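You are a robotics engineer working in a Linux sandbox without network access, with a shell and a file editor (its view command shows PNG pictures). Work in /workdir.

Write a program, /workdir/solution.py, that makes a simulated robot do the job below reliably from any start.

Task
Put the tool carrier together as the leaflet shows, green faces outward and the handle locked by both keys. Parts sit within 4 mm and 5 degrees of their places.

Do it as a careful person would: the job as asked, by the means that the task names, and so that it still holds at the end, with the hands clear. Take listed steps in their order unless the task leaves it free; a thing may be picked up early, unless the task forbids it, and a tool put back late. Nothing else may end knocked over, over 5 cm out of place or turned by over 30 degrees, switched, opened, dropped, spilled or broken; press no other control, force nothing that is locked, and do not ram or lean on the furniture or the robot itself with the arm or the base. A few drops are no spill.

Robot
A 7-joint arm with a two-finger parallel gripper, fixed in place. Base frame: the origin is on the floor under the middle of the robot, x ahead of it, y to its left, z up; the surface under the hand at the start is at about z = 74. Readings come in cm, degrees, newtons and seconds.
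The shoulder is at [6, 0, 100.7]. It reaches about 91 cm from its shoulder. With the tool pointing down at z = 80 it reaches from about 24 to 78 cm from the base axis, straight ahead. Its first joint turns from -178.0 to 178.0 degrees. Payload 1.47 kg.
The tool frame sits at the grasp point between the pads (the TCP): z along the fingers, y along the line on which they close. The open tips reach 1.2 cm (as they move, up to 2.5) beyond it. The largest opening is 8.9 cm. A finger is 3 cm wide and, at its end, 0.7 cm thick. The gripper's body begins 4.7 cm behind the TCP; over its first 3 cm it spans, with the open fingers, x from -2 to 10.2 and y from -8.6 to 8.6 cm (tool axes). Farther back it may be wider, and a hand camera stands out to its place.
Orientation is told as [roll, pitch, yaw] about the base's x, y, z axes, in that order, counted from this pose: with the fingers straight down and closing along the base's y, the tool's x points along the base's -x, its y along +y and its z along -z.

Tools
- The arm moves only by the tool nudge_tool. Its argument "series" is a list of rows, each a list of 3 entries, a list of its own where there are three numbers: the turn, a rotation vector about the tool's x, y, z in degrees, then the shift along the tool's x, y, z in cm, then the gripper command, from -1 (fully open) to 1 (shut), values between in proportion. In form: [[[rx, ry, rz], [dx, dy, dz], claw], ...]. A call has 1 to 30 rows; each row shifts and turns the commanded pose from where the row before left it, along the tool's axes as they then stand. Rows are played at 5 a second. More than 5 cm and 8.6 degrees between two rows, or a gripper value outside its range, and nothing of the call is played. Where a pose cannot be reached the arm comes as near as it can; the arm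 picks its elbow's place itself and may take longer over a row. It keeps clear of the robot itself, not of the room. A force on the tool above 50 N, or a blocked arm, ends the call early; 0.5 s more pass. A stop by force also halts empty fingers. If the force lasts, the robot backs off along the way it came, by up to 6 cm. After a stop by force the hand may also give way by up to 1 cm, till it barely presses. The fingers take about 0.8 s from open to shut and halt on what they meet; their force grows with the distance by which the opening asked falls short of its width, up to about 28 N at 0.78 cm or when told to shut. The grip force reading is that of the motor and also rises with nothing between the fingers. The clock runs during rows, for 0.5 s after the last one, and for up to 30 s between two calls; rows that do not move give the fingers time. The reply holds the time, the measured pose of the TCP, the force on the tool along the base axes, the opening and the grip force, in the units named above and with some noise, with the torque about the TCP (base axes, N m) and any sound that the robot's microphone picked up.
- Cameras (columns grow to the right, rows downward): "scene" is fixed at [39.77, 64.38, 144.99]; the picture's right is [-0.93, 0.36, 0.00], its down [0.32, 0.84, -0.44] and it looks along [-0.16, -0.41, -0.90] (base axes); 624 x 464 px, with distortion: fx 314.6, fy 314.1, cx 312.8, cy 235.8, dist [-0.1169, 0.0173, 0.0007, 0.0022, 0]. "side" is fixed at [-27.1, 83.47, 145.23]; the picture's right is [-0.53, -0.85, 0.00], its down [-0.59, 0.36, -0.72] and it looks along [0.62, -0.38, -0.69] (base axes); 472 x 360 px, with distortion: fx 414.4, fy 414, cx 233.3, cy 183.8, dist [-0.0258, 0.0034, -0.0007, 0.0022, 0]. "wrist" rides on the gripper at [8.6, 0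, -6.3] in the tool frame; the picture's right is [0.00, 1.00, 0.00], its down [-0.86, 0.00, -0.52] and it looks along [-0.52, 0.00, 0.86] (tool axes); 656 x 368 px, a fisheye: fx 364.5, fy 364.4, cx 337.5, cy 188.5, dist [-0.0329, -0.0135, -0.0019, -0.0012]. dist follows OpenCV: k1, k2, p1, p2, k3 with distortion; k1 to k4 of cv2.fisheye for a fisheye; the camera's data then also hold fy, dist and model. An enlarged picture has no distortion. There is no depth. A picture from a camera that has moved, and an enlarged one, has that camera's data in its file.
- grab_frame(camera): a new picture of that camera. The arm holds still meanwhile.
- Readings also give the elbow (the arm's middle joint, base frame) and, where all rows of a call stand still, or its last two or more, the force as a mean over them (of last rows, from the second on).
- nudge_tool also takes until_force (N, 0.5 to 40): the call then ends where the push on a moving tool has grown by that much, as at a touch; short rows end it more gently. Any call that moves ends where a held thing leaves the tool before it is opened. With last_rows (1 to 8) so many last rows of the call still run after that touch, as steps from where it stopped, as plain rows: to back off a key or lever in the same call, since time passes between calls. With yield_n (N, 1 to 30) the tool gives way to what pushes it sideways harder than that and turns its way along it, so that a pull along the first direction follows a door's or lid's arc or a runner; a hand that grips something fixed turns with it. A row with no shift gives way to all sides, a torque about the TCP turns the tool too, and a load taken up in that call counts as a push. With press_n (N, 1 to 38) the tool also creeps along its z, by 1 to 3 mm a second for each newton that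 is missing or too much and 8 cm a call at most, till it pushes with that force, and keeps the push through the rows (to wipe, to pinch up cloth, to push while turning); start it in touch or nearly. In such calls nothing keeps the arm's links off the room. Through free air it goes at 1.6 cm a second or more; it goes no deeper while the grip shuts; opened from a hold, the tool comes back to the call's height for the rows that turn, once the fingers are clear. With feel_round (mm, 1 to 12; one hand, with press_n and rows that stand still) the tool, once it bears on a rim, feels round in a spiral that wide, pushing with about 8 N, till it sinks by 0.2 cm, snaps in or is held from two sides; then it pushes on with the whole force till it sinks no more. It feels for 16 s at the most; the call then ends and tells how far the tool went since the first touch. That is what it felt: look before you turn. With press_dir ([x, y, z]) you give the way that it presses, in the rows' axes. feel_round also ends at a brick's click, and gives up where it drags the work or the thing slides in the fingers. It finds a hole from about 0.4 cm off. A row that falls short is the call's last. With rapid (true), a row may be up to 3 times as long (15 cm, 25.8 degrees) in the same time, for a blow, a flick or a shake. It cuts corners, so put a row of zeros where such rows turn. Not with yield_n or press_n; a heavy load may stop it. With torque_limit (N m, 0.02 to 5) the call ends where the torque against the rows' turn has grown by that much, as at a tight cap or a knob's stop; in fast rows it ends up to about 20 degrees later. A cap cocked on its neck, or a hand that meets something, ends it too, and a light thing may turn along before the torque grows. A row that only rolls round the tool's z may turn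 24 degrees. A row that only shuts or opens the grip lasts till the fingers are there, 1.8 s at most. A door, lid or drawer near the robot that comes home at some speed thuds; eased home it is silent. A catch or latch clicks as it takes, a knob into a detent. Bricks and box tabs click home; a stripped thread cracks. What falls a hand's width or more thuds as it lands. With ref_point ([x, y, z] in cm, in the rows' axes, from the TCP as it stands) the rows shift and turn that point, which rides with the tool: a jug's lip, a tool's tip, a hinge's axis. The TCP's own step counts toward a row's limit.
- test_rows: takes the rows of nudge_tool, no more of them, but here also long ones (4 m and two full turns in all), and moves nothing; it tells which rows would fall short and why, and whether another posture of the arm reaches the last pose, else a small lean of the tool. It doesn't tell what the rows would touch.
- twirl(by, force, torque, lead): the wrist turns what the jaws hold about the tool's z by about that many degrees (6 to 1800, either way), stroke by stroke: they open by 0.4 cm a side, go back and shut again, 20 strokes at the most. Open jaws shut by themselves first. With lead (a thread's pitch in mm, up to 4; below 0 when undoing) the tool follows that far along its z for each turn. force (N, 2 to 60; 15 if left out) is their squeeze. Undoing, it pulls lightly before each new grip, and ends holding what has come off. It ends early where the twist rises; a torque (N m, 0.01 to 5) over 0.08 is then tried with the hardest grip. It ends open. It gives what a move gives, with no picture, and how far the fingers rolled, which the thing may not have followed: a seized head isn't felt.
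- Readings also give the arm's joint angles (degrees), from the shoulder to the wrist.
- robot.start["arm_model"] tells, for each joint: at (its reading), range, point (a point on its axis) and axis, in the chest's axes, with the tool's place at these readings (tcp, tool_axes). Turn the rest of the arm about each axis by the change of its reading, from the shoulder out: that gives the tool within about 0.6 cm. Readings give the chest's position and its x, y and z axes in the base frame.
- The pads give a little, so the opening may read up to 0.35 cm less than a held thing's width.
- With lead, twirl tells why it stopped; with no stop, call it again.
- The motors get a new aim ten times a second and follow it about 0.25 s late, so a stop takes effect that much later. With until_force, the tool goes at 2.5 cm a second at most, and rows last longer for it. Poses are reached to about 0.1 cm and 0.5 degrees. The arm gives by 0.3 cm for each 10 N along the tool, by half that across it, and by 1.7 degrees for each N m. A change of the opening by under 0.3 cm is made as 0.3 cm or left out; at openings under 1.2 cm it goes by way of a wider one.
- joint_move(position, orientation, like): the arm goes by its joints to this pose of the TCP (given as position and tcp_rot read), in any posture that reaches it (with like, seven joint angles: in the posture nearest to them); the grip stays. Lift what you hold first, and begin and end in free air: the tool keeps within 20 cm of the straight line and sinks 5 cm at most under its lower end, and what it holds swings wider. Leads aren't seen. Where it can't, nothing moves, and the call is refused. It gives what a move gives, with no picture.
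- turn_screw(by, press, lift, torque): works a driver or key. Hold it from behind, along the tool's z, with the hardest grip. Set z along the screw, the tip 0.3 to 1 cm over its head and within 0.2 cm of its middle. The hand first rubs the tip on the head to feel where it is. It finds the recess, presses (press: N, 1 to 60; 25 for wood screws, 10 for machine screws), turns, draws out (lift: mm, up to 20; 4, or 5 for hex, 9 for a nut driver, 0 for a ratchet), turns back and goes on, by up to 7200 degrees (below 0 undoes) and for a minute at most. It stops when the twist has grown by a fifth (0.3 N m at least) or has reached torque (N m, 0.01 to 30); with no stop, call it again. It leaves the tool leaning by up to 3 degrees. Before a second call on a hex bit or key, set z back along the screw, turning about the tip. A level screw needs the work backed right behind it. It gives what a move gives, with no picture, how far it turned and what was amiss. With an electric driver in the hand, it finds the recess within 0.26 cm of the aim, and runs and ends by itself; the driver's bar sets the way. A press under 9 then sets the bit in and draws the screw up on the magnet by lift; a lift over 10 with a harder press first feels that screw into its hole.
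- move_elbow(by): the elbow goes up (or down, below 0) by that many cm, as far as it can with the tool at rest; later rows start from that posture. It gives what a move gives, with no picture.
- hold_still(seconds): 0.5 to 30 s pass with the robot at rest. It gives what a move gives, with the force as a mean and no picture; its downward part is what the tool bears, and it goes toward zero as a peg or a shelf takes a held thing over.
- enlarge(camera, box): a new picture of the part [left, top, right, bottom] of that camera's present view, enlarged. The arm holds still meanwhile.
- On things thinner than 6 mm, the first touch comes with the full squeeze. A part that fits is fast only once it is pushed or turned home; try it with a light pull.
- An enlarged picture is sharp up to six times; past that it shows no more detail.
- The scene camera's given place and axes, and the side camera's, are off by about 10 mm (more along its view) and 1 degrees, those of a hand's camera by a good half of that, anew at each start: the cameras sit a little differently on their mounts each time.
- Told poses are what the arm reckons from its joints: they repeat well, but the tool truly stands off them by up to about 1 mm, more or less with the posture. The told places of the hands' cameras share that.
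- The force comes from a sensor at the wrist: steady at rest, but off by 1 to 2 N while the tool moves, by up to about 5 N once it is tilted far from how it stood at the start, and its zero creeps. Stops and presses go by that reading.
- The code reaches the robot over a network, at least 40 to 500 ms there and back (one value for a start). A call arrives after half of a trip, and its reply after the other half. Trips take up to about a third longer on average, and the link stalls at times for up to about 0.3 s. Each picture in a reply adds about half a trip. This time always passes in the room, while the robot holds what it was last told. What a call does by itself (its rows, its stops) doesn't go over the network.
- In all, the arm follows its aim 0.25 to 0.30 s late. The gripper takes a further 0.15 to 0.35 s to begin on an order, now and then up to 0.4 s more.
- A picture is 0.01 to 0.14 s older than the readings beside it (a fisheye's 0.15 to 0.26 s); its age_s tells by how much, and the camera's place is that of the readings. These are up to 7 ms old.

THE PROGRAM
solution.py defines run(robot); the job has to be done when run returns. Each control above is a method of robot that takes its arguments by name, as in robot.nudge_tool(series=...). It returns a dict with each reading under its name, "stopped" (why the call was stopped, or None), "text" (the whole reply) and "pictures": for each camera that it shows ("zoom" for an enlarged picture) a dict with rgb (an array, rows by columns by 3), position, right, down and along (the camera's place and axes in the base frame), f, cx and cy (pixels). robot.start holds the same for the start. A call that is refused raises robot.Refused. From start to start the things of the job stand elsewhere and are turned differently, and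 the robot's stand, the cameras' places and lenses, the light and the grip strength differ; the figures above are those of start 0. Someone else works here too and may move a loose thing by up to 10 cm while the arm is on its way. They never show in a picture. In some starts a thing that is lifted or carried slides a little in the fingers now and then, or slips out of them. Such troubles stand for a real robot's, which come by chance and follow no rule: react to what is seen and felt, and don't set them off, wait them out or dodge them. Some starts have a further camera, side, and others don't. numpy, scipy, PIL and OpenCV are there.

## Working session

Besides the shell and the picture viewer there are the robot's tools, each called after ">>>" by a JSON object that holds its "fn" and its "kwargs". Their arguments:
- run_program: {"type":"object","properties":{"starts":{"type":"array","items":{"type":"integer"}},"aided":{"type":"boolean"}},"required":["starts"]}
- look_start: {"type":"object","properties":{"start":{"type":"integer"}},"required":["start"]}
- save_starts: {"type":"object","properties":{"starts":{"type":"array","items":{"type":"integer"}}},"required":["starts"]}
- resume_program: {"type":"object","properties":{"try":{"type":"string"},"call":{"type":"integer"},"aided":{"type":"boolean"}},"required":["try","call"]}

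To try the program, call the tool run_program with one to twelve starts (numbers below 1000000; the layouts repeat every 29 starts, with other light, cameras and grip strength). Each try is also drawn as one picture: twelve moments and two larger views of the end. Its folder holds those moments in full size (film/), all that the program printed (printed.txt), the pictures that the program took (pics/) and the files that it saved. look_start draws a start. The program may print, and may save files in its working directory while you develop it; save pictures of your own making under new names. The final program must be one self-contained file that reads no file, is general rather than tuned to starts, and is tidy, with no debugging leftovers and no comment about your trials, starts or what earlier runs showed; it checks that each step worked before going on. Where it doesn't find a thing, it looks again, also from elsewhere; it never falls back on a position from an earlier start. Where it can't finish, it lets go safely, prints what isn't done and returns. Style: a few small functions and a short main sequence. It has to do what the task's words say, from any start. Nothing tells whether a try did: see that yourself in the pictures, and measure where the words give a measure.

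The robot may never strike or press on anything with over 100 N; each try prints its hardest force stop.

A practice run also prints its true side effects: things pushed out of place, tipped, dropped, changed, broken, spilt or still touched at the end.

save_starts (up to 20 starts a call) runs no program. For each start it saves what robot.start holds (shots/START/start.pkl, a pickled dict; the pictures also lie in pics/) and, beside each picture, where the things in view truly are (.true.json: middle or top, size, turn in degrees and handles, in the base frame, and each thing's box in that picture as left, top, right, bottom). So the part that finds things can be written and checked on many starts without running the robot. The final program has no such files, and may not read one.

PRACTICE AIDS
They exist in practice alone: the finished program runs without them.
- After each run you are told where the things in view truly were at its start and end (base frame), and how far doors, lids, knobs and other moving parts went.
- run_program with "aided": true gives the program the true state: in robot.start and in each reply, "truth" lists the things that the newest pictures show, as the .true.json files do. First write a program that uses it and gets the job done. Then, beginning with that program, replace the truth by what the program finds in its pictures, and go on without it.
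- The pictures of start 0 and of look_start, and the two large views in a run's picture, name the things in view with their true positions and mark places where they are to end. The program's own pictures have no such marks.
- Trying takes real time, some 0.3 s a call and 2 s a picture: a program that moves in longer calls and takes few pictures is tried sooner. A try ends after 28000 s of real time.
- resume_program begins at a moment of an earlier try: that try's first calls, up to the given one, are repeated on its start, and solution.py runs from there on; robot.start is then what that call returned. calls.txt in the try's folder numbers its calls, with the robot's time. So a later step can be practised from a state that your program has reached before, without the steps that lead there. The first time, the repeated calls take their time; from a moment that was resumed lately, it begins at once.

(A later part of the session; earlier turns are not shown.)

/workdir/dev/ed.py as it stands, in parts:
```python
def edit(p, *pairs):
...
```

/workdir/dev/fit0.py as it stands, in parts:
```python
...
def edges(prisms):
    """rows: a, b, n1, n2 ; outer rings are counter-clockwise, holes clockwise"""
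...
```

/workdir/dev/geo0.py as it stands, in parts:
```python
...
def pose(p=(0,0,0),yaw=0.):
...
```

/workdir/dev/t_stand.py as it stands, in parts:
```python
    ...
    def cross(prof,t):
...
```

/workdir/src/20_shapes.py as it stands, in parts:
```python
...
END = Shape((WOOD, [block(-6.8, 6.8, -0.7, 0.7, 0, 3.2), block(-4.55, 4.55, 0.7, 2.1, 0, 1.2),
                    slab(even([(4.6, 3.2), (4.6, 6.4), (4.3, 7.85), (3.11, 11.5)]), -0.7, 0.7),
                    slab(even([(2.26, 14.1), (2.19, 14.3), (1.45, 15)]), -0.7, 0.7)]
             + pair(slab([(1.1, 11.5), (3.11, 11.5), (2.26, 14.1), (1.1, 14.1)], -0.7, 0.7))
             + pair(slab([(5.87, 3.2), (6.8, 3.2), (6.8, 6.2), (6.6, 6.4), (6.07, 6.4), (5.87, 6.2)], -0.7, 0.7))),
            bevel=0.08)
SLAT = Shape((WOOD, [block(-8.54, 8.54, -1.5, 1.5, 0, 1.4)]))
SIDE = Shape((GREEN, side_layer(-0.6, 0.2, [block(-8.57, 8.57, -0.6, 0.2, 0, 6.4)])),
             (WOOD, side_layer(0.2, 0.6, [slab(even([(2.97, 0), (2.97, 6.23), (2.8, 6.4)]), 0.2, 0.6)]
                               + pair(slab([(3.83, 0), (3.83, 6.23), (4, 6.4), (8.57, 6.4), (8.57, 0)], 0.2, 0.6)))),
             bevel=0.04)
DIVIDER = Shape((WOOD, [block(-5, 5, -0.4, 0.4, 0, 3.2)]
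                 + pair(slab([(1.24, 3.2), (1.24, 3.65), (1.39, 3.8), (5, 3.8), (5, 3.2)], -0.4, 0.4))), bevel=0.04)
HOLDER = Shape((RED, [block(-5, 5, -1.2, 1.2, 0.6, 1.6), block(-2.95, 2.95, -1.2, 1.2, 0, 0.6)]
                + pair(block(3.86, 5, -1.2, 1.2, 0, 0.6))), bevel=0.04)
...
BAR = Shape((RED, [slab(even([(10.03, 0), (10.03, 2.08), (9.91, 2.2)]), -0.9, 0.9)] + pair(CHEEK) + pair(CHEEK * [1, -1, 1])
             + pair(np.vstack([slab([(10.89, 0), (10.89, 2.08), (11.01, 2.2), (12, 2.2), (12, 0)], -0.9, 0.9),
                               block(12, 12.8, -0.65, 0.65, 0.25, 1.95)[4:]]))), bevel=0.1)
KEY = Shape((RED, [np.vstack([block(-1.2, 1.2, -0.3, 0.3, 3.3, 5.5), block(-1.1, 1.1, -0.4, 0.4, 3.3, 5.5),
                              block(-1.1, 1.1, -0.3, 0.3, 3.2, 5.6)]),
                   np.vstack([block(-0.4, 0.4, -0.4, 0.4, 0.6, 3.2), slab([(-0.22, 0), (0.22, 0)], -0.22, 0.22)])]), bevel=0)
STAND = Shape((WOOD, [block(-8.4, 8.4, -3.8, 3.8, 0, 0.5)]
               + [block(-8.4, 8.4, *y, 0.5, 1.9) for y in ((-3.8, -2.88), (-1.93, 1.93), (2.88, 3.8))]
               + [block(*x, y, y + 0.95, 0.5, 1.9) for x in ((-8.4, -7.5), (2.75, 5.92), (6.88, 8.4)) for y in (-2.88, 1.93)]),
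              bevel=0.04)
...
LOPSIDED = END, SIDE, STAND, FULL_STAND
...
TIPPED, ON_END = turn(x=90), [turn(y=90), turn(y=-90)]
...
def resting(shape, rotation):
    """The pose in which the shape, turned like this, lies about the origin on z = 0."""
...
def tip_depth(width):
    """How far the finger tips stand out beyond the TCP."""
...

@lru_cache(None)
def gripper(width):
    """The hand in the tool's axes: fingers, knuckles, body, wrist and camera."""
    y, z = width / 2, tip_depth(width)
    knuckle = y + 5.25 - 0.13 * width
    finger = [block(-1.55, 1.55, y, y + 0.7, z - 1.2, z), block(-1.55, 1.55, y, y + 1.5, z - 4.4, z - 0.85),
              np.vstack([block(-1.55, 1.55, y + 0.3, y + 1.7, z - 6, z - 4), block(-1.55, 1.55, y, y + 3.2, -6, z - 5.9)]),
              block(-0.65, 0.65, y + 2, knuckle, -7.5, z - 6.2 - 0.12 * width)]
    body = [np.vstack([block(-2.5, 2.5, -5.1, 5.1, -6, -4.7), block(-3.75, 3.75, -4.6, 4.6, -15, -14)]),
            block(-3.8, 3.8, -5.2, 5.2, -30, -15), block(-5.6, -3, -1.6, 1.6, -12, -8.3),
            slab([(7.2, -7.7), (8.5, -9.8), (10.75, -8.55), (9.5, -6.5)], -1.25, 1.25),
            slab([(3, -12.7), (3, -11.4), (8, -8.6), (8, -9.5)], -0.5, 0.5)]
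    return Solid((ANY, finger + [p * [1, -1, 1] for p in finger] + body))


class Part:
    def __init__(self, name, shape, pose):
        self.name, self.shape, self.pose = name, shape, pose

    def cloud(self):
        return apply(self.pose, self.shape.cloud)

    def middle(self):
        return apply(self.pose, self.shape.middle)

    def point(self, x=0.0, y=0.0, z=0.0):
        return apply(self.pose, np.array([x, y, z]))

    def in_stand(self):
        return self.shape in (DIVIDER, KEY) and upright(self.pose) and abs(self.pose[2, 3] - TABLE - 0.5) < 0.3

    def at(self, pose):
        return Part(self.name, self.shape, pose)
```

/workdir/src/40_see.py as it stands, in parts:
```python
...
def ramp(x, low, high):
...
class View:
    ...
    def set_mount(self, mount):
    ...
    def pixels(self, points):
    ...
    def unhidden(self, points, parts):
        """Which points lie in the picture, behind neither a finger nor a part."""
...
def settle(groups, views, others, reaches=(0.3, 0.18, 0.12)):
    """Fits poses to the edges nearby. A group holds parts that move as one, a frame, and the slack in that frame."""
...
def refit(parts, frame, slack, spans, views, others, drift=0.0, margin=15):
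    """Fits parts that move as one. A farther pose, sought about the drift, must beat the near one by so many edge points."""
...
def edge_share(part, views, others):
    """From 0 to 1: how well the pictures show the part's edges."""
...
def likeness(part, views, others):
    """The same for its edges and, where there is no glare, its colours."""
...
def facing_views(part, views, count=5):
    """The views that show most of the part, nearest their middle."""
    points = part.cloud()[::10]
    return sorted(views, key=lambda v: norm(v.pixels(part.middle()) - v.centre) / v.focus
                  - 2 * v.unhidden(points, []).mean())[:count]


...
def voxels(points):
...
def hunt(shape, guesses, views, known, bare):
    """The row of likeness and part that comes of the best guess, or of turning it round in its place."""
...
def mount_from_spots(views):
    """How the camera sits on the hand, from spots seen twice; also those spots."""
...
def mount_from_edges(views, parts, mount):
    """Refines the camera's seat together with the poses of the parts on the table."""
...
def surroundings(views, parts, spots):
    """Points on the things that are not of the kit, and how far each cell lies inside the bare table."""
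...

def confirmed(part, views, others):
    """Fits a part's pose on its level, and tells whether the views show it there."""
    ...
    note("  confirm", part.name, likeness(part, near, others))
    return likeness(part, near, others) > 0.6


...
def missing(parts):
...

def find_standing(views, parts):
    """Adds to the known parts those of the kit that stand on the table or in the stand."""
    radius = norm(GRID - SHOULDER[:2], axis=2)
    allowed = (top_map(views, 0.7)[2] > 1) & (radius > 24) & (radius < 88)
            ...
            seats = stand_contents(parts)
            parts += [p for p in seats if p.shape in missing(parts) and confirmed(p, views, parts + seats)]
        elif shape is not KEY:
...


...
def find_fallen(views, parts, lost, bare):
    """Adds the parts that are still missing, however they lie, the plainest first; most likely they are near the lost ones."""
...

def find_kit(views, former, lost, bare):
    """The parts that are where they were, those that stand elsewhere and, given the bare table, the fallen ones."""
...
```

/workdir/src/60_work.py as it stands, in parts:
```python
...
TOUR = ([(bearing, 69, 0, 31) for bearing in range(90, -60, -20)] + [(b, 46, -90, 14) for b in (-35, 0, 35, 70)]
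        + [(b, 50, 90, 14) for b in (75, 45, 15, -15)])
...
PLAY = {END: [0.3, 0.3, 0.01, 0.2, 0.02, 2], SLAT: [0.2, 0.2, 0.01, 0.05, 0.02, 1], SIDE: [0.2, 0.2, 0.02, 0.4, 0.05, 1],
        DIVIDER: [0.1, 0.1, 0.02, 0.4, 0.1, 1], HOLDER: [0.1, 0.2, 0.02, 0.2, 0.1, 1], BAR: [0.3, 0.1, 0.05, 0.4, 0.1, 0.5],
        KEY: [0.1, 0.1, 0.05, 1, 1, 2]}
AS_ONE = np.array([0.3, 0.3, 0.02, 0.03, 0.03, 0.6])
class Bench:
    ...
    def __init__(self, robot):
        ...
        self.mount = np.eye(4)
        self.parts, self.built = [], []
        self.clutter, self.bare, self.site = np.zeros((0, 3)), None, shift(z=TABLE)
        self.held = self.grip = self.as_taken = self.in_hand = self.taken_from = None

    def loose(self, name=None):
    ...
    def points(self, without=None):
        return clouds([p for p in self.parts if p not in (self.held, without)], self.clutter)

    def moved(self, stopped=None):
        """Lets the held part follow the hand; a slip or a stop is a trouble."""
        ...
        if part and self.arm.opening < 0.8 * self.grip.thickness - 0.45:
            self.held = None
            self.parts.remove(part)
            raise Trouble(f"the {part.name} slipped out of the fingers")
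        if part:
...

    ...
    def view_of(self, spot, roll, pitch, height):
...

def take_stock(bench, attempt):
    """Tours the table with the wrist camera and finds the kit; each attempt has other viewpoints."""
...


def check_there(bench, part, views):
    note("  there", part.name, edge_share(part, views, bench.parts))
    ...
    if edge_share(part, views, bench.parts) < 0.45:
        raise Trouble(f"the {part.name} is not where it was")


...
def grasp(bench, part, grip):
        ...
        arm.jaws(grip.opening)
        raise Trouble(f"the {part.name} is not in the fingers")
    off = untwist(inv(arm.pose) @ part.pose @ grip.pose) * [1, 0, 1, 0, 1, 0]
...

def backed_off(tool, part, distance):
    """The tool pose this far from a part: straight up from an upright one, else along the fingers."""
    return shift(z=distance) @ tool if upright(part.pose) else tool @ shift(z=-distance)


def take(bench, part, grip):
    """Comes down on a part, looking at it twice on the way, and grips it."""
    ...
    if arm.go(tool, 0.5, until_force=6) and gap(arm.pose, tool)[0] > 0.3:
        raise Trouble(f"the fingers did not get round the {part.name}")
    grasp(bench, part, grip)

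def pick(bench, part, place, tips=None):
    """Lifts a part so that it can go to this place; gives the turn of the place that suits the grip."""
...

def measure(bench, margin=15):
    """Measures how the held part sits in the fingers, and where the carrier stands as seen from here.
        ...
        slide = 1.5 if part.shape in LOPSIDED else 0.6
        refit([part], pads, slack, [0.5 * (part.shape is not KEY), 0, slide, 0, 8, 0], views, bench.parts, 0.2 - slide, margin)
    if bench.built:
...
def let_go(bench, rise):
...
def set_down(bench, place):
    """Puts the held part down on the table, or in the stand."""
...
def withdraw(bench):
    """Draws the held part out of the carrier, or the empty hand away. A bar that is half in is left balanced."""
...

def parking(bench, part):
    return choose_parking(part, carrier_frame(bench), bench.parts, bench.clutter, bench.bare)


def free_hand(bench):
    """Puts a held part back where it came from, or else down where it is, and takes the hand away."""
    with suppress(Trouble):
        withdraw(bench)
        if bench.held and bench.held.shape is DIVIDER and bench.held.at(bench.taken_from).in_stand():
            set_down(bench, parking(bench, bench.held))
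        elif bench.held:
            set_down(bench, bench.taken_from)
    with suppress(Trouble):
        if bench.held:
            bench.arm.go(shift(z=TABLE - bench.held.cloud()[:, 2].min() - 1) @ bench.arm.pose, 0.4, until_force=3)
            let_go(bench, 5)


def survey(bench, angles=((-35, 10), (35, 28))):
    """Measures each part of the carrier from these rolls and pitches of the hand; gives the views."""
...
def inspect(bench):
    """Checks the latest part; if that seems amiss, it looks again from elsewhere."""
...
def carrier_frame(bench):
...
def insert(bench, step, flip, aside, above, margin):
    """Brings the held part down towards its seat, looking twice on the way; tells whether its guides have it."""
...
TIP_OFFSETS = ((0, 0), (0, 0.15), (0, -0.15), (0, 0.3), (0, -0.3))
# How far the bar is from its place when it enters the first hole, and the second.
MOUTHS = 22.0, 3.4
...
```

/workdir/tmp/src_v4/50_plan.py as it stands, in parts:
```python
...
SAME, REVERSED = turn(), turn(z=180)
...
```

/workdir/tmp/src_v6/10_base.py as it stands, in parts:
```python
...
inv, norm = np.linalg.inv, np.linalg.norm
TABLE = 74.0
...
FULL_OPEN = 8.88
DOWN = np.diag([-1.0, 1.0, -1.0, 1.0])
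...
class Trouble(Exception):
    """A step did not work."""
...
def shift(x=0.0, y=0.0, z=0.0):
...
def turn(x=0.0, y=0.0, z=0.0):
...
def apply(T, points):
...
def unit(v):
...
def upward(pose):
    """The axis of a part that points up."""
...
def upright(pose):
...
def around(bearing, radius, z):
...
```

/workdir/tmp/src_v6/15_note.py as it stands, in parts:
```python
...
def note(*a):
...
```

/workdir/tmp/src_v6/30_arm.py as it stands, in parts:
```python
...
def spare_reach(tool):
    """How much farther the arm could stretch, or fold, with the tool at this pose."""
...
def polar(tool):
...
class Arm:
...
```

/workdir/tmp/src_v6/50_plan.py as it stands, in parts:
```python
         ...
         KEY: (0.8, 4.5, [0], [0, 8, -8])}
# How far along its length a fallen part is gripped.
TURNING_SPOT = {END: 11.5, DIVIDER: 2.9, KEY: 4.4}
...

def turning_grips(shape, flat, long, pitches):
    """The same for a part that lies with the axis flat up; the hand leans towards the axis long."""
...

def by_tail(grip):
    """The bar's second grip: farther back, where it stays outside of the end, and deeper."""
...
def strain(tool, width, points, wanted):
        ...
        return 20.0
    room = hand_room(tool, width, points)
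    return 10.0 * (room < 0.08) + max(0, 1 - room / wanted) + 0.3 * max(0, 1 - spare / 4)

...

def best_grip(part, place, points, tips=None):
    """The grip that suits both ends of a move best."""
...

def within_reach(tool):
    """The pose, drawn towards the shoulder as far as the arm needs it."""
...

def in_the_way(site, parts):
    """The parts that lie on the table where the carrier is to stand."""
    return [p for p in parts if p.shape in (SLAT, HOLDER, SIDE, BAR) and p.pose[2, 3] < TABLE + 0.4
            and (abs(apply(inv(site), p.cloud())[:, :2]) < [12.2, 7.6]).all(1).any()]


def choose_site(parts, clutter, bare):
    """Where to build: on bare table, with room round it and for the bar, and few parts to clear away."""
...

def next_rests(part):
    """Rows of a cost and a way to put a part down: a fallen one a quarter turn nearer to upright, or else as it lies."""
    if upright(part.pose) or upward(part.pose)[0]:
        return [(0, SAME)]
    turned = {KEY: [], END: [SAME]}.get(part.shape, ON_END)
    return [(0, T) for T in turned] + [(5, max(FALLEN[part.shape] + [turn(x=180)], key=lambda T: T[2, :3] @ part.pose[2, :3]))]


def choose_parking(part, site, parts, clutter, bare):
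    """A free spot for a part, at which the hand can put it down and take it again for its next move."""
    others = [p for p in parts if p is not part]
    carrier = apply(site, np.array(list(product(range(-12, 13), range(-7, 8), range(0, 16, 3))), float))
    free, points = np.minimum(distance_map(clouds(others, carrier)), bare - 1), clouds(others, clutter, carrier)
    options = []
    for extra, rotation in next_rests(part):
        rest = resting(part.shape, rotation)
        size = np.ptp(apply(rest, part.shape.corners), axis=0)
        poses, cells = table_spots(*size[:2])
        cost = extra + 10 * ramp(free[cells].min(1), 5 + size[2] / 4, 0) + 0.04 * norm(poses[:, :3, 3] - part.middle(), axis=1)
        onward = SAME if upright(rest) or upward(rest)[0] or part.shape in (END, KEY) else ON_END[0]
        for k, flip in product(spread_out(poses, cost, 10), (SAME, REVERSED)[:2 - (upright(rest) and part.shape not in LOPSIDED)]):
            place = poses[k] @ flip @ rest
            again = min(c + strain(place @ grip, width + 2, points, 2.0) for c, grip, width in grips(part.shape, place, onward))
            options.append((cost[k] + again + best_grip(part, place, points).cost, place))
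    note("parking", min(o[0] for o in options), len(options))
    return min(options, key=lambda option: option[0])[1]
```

```bash
cd /workdir; cp -r src tmp/src_v7; python3 - <<'E'
import sys; sys.path.insert(0,'dev')
from ed import *
# ---- seeing
between('40_see.py','def find_kit(',None,'''def turned_right(part, views, others, bare):
    """A part that seems to stand may be upside down, or on its side."""
    return hunt(part.shape, [part.pose], views, others, bare)[1] if part.shape in (SIDE, DIVIDER, HOLDER, BAR) else part
''')
edit('40_see.py',('''    return sorted(views, key=lambda v: norm(v.pixels(part.middle()) - v.centre) / v.focus
                  - 2 * v.unhidden(points, []).mean())[:count]''','''    return sorted(views, key=lambda v: norm(v.pixels(part.middle()) - v.centre) / v.focus - 2 * v.unhidden(points, []).mean()
                  + norm(v.pose[:3, 3] - part.middle()) / 80)[:count]'''),
 ('"""The views that show most of the part, nearest their middle."""','"""The views that show most of the part, from nearby and in their middle."""'),
 ('''def confirmed(part, views, others):''','''def confirmed(part, views, others, least=0.6):'''),
 ('''    return likeness(part, near, others) > 0.6''','''    return likeness(part, near, others) > least'''),
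 ('''def find_standing(views, parts):
    """Adds to the known parts those of the kit that stand on the table or in the stand."""''','''def find_standing(views, parts):
    """Adds to the known parts those of the kit that stand on the table or in the stand."""
    least = 0.6 if parts else 0.35'''),
 ('confirmed(p, views, parts + seats)]','confirmed(p, views, parts + seats, least)]'))

# ---- planning
between('50_plan.py','# How far along its length a fallen part','# How far the bar is','''# For a part that lies anyhow: the axis to grip across, the axis to choose a spot along, and these spots.
HOLDS = {END: [(1, 0, [0]), (0, 2, [11.6])], KEY: [(0, 2, [4.4]), (1, 2, [4.4]), (2, 0, [0])],
         **{shape: [(1, 0, spots), (2, 0, spots)] for shape, spots in (
             (SLAT, [0, 3, -3, 5, -5]), (SIDE, [0, 2, -2, 5, -5]), (DIVIDER, [2.9, -2.9]), (HOLDER, [0, 1.2, -1.2]),
             (BAR, [0, 3, -3, 6, -6]))}}
# A flat end is gripped by its slanting edges; when raised, it swings this far about a hinge at this height, and slips a little.
SWING, HINGE, CREEP = 74.0, 10.2, 0.5
''')
between('50_plan.py','def turning_grips(','def by_tail(','''@lru_cache(None)
def any_grips(shape):
    """The same for a part that lies anyhow."""
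    rows = []
    for (across, long, spots), sign in product(HOLDS[shape], (1, -1)):
        frame, (x, y) = np.eye(4), np.eye(3)[[long, across]]
        frame[:3, :3] = np.c_[x, sign * y, np.cross(x, sign * y)]
        points = apply(inv(frame), shape.edges[:, 0])
        pitches = (0, 12, -12) if shape is END and long else (0, 15, -15, 30, -30, 38, -38, 45, -45, 52, -52)
        for spot, rise, pitch, flip in product(spots, (0, 0.25, 0.5), pitches, (SAME, REVERSED)):
            heights, corner = points[abs(points[:, 0] - spot) < 3, 2], 1.55 * np.sin(np.radians(pitch))
            low = heights.min() + rise + (GRIPS[shape][1] if frame[2, 2] else 0.17)
            if heights.max() - low > (0.6 if pitch else 0.35) + 0.5 * (shape is END):
                tips = shift(spot - corner, 0, low + abs(corner)) @ turn(y=pitch) @ flip @ DOWN
                along, between, depth = apply(inv(tips), points).T
                between = between[(abs(along) < 1.55) & (depth < 0)]
                width = np.ptp(between)
                rows.append((0.15 * abs(abs(spot) - spots[0]) + 3 * rise + 0.03 * abs(pitch) * (shape is END and long),
                             frame @ shift(y=between.min() + width / 2) @ tips @ shift(z=-tip_depth(width)), width))
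    return rows


def hinged(shape, grip):
    return shape is END and abs(grip[0, 1]) > 0.5


def hanging(shape, grip):
    """The tool's pose in the part's frame once the part is raised."""
    if not hinged(shape, grip):
        return grip
    return shift(z=HINGE + CREEP) @ turn(x=-SWING * np.sign(grip[1, 2])) @ shift(z=-HINGE) @ grip


def grips(shape, pose, place, tips=None):
    """The grips by which a part can go from lying as at pose to lying as at place, with the hand leaning at neither too much."""
    if upright(pose) and upright(place):
        return list(standing_grips(shape, tips))
    rows = []
    for cost, grip, width in any_grips(shape):
        before, after = pose[2, :3] @ grip[:3, :3], place[2, :3] @ hanging(shape, grip)[:3, :3]
        leans = np.degrees(np.arccos(np.clip([-before[2], -after[2]], -1, 1)))
        if leans.max() < 55 and abs(after[1]) < 0.2 and abs(before[1]) < (0.2 if hinged(shape, grip) else 0.65):
            rows.append((cost + 0.4 * ((leans / 45) ** 2).sum() + 2 * abs(before[1]), grip, width))
    return rows


''')
edit('50_plan.py',('''    room = hand_room(tool, width, points)
    return 10.0 * (room < 0.08) +''','''    room, lowest = hand_room(tool, width, points), apply(tool, gripper(round(width, 1)).corners)[:, 2].min()
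    return 10.0 * (room < 0.08 or lowest < TABLE + 0.08) +'''))
between('50_plan.py','def best_grip(','def within_reach(','''def ways_to_take(part, place, points, tips=None):
    """The grips for a move, each with the cost of getting it, the cheapest first."""
    ways = []
    for cost, grip, width in grips(part.shape, part.pose, place, tips):
        leans = (0, 4, -4, 8, -8) if spare_reach(part.pose @ grip) < 1 else (0,)
        taking = min((strain(leaned(part.pose @ grip, lean), min(width + extra, FULL_OPEN), points, 2.0) + 0.1 * (2 - extra)
                      + 0.05 * abs(lean), min(width + extra, FULL_OPEN), lean) for extra in (2.0, 0.9) for lean in leans)
        ways.append(Grip(cost + taking[0], grip, width, *taking[1:], SAME))
    return sorted(ways, key=lambda way: way.cost)


def best_grip(part, place, points, ways=None):
    """The grip that suits both ends of a move best."""
    best = Grip(np.inf, *[None] * 5)
    for way in ways_to_take(part, place, points) if ways is None else ways:
        tools = [hanging(part.shape, way.pose)]
        if part.shape is BAR and place[2, 3] > TABLE + 5 and upright(place):
            tools = [shift(SLIDE * np.sign(way.pose[0, 3])) @ way.pose, by_tail(way.pose)]
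        for flip in (SAME, REVERSED) if upright(place) and part.shape not in LOPSIDED else (SAME,):
            if way.cost < best.cost:
                cost = way.cost + sum(strain(place @ flip @ tool, way.thickness + 0.5, points, 0.7) for tool in tools)
                best = min(best, way._replace(cost=cost, flip=flip), key=lambda option: option.cost)
    return best


''')
between('50_plan.py','def in_the_way(','def choose_site(','''def in_the_way(site, parts):
    """The parts that lie where the carrier is to stand; upright ends are the carrier's own beginning."""
    return [p for p in parts if p.shape is not STAND and not (p.shape is END and upright(p.pose))
            and (abs(apply(inv(site), p.cloud())[:, :2]) < [12.2, 7.6]).all(1).any()]


''')
between('50_plan.py','def next_rests(',None,'''def next_rests(part):
    """Rows of a cost and a way to put a part down: upright, else on end, from where it can be stood up, else flat."""
    if upright(part.pose) and part.shape is not KEY:
        return [(0, SAME)]
    level = abs(part.pose[2, :3]).max() > 0.999
    rests = {KEY: [], END: [(0, SAME)]}.get(part.shape, [(0, SAME)] + [(3, T) for T in ON_END * int(level)])
    return rests + [(7, T) for T in [TIPPED, turn(x=-90), turn(x=180)][:3 - (part.shape is KEY)] if part.shape is not END]


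def choose_parking(part, site, parts, clutter, bare):
    """A row of cost, place and grip: a free spot at which the hand can put a part down and take it again for its next move."""
    others = [p for p in parts if p is not part]
    carrier = apply(site, np.array(list(product(range(-12, 13), range(-7, 8), range(0, 16, 3))), float))
    free, points = np.minimum(distance_map(clouds(others, carrier)), bare - 1), clouds(others, clutter, carrier)
    best = np.inf, None, None
    for extra, rotation in next_rests(part):
        rest = resting(part.shape, rotation)
        ways = [way for way in ways_to_take(part, rest, clouds(others, clutter)) if way.cost < 10]
        if not ways or extra + ways[0].cost > best[0]:
            continue
        size = np.ptp(apply(rest, part.shape.corners), axis=0)
        poses, cells = table_spots(*size[:2])
        cost = extra + 10 * ramp(free[cells].min(1), 5 + size[2] / 3, 0) + 0.04 * norm(poses[:, :3, 3] - part.middle(), axis=1)
        onward = SAME if upright(rest) or upward(rest)[0] or part.shape is KEY else ON_END[0]
        for k, flip in product(spread_out(poses, cost, 12), (SAME, REVERSED)[:2 - (upright(rest) and part.shape not in LOPSIDED)]):
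            place = poses[k] @ flip @ rest
            grip = best_grip(part, place, points, ways)
            if grip.cost < 10 and cost[k] + grip.cost < best[0]:
                again = ways_to_take(part.at(place), onward, points)[0].cost
                best = min(best, (cost[k] + grip.cost + again, place, grip), key=lambda row: row[0])
    note("parking", part.name, best[0])
    return best


def pinned(part, parts):
    """Whether another part rests on this one."""
    def depth(other, rise):
        raised = shift(z=rise) @ part.pose
        return min(clearance(part.shape, raised, other.cloud()), clearance(other.shape, other.pose, part.at(raised).cloud()))

    return any(depth(p, 0.6) < min(depth(p, 0) - 0.2, -0.15) for p in parts if p is not part and p.shape is not STAND)


def choose_drag(part, parts, clutter, bare):
    """The pose at which the shut fingers rest on a part, and the shift that takes it farthest from its neighbours."""
    others = [p for p in parts if p is not part]
    free = np.minimum(distance_map(clouds(others)), 2) + np.minimum(bare, 2)
    points, cloud = clouds(others, clutter), part.cloud()
    top = cloud[norm(cloud[:, :2] - part.middle()[:2], axis=1) < 1.5, 2].max()
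    options = []
    for way, yaw in product((turn(z=angle)[:3, 0] for angle in range(0, 360, 20)), range(0, 360, 45)):
        tool = shift(*part.middle()[:2], top + tip_depth(0)) @ turn(z=yaw) @ DOWN
        room = np.mean([free[voxels(cloud + t * way)[:2]].mean() for t in (1, 2.5, 5)])
        options.append((sum(strain(shift(*t * way) @ tool, 0, points, 1.0) for t in (0, 2.5, 5)) - 10 * room, tool, 5 * way))
    return min(options, key=lambda option: option[0])[1:]
''')

# ---- handling
edit('60_work.py',
 ("self.parts, self.built = [], []","self.parts, self.built, self.lost = [], [], []"),
 ("self.clutter, self.bare, self.site = np.zeros((0, 3)), None, shift(z=TABLE)","self.clutter, self.bare, self.ever_bare, self.site = np.zeros((0, 3)), None, False, shift(z=TABLE)"),
 ("        return clouds([p for p in self.parts if p not in (self.held, without)], self.clutter)\n",
  """        return clouds([p for p in self.parts + self.lost if p not in (self.held, without)], self.clutter)

    def lose(self, part, why):
        \"\"\"The trouble of a part that has to be sought anew.\"\"\"
        if part not in self.built:
            self.parts.remove(part)
            self.lost.append(part)
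        return Trouble(f"the {part.name} {why}")
"""),
 ("""            self.held = None
            self.parts.remove(part)
            raise Trouble(f"the {part.name} slipped out of the fingers")""",
  """            self.held, part.pose = None, self.arm.pose @ self.in_hand
            part.pose[2, 3] += TABLE - part.cloud()[:, 2].min()
            raise self.lose(part, "slipped out of the fingers")"""),
 ('raise Trouble(f"the {part.name} is not where it was")','raise bench.lose(part, "is not where it was")'),
 ('raise Trouble(f"the {part.name} is not in the fingers")','raise bench.lose(part, "is not in the fingers")'),
 ('raise Trouble(f"the fingers did not get round the {part.name}")','raise bench.lose(part, "is in the way of the fingers")'))
between('60_work.py','def take_stock(','def check_there(','''def check_carrier(bench, views):
    """Drops from the built parts those that are no longer in their place, and all that came after them."""
    if bench.built:
        near = facing_views(bench.built[0], views)
        refit(bench.built, carrier_frame(bench), AS_ONE, [2.4, 2.4, 0, 0, 0, 8], near, bench.parts)
        settle([([p], p.pose, PLAY[p.shape]) for p in bench.built], near, bench.parts)
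        note("carrier", [round(edge_share(p, near, bench.parts), 2) for p in bench.built])
        for step, part in enumerate(bench.built):
            if (part.shape is not SLAT or len(bench.built) < 7) and edge_share(part, near, bench.parts) < 0.4:
                del bench.built[step:]


def close_views(bench, attempt):
    """Views from all round of the spots where parts were lost."""
    spots = []
    for part in reversed(bench.lost):
        if part.shape in missing(bench.parts) and all(norm(part.middle() - spot) > 14 for spot in spots):
            spots.append(np.r_[part.middle()[:2], TABLE + 1])
    return tuple(bench.view_of(spot, roll + 13 * attempt % 30, pitch, 30) for spot in spots[:3]
                 for roll, pitch in ((-130, 10), (-70, 15), (-15, 30), (-15, -5), (40, 15), (100, 10)))


def take_stock(bench, attempt):
    """Tours the table with the wrist camera and finds the kit; each attempt has other viewpoints."""
    bench.moved(bench.arm.go(within_reach(shift(z=113 - bench.arm.pose[2, 3]) @ bench.arm.pose)))
    views = tuple(bench.view_of(around(bearing - 7 * attempt % 11, radius, TABLE)[:3, 3], roll, pitch, 47)
                  for bearing, radius, roll, pitch in TOUR)
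    keep_tour(bench, views)  # dev
    bench.mount, spots = mount_from_spots(views)
    for view in views:
        view.set_mount(bench.mount)
    check_carrier(bench, views)
    for part in [p for p in bench.loose() if not confirmed(p, views, bench.parts)]:
        bench.lose(part, "is gone")
    known = len(bench.parts)
    find_standing(views, bench.parts)
    if attempt:
        for k in range(known, len(bench.parts)):
            bench.parts[k] = turned_right(bench.parts[k], views, bench.parts[:k] + bench.parts[k + 1:], bench.ever_bare)
        close = close_views(bench, attempt)
        keep_close(bench, close)  # dev
        find_fallen(views + close, bench.parts, bench.lost, bench.ever_bare)
    bench.lost = [p for p in bench.lost if p.shape in missing(bench.parts)]
    bench.mount = mount_from_edges(views, bench.parts, bench.mount)
    bench.clutter, bench.bare = surroundings(views, bench.parts, spots)
    bench.ever_bare = bench.ever_bare | (bench.bare > 0)
    note_stock(bench)  # dev
    if bench.built:
        inspect(bench)
    elif attempt == 0 and missing(bench.parts):
        raise Trouble("not all parts were found")


''')
between('60_work.py','def backed_off(','def take(','''def backed_off(tool, part, distance):
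    """The tool pose this far from a part: along the height of an upright one, else along the fingers."""
    return shift(*distance * part.pose[:3, 2]) @ tool if upright(part.pose) else tool @ shift(z=-distance)


''')
between('60_work.py','def pick(','def measure(','''def swing_up(bench):
    """Raises a flat end about its foot until it hangs from the fingers."""
    arm, part = bench.arm, bench.held
    start, foot, out = arm.pose, part.point(), HINGE * part.pose[:3, 2]
    axis = unit(np.cross(out, [0, 0, 1]))
    angles = np.linspace(0, np.degrees(np.arccos(part.pose[2, 2])), 24)[1:]
    bench.in_hand = bench.as_taken = inv(hanging(END, inv(bench.in_hand)))
    bench.moved(arm.play([shift(*apply(turn(*angle * axis), out) - out) @ start for angle in angles], rest=0))


def pick(bench, part, grip):
    """Takes a part and lifts it clear."""
    note("pick", part.name, grip.cost, grip.pose[:3, 3], part.pose[2, :3], grip.opening, grip.lean, polar(part.pose @ grip.pose))
    take(bench, part, grip)
    way = part.pose[:3, 2] if upright(part.pose) else np.array([0, 0, 1])
    if hinged(part.shape, grip.pose):
        swing_up(bench)
    bench.moved(bench.arm.go(within_reach(shift(*2.5 * way) @ bench.arm.pose), 0.7))


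''')
edit('60_work.py',("""        refit([part], pads, slack, [0.5 * (part.shape is not KEY), 0, slide, 0, 8, 0], views""","""        swing = 16 if hinged(part.shape, bench.grip.pose) else 8
        refit([part], pads, slack, [0.5 * (part.shape is not KEY), 0, slide, 0, swing, 0], views"""),
("start, foot, out = arm.pose, part.point(), HINGE * part.pose[:3, 2]","start, out = arm.pose, HINGE * part.pose[:3, 2]"))
between('60_work.py','def parking(','def survey(','''def parking(bench, part):
    return choose_parking(part, carrier_frame(bench), bench.parts, bench.clutter, bench.bare)


def free_hand(bench):
    """Puts a held part back where it came from, or else down where it is, and takes the hand away."""
    with suppress(Trouble):
        withdraw(bench)
        if bench.held:
            set_down(bench, bench.taken_from)
    with suppress(Trouble):
        if bench.held:
            bench.arm.go(shift(z=TABLE - bench.held.cloud()[:, 2].min() - 1) @ bench.arm.pose, 0.4, until_force=3)
            let_go(bench, 5)


''')
E
sed -n '/^def easiest/,/^def push_slat/p' src/60_work.py | head -5
```

```text
def easiest(bench, step, tips=None):
    return min(bench.loose(STEPS[step][0]), key=lambda p: best_grip(p, seat(bench, step), bench.points(p), tips).cost)


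def park(bench, part):
```

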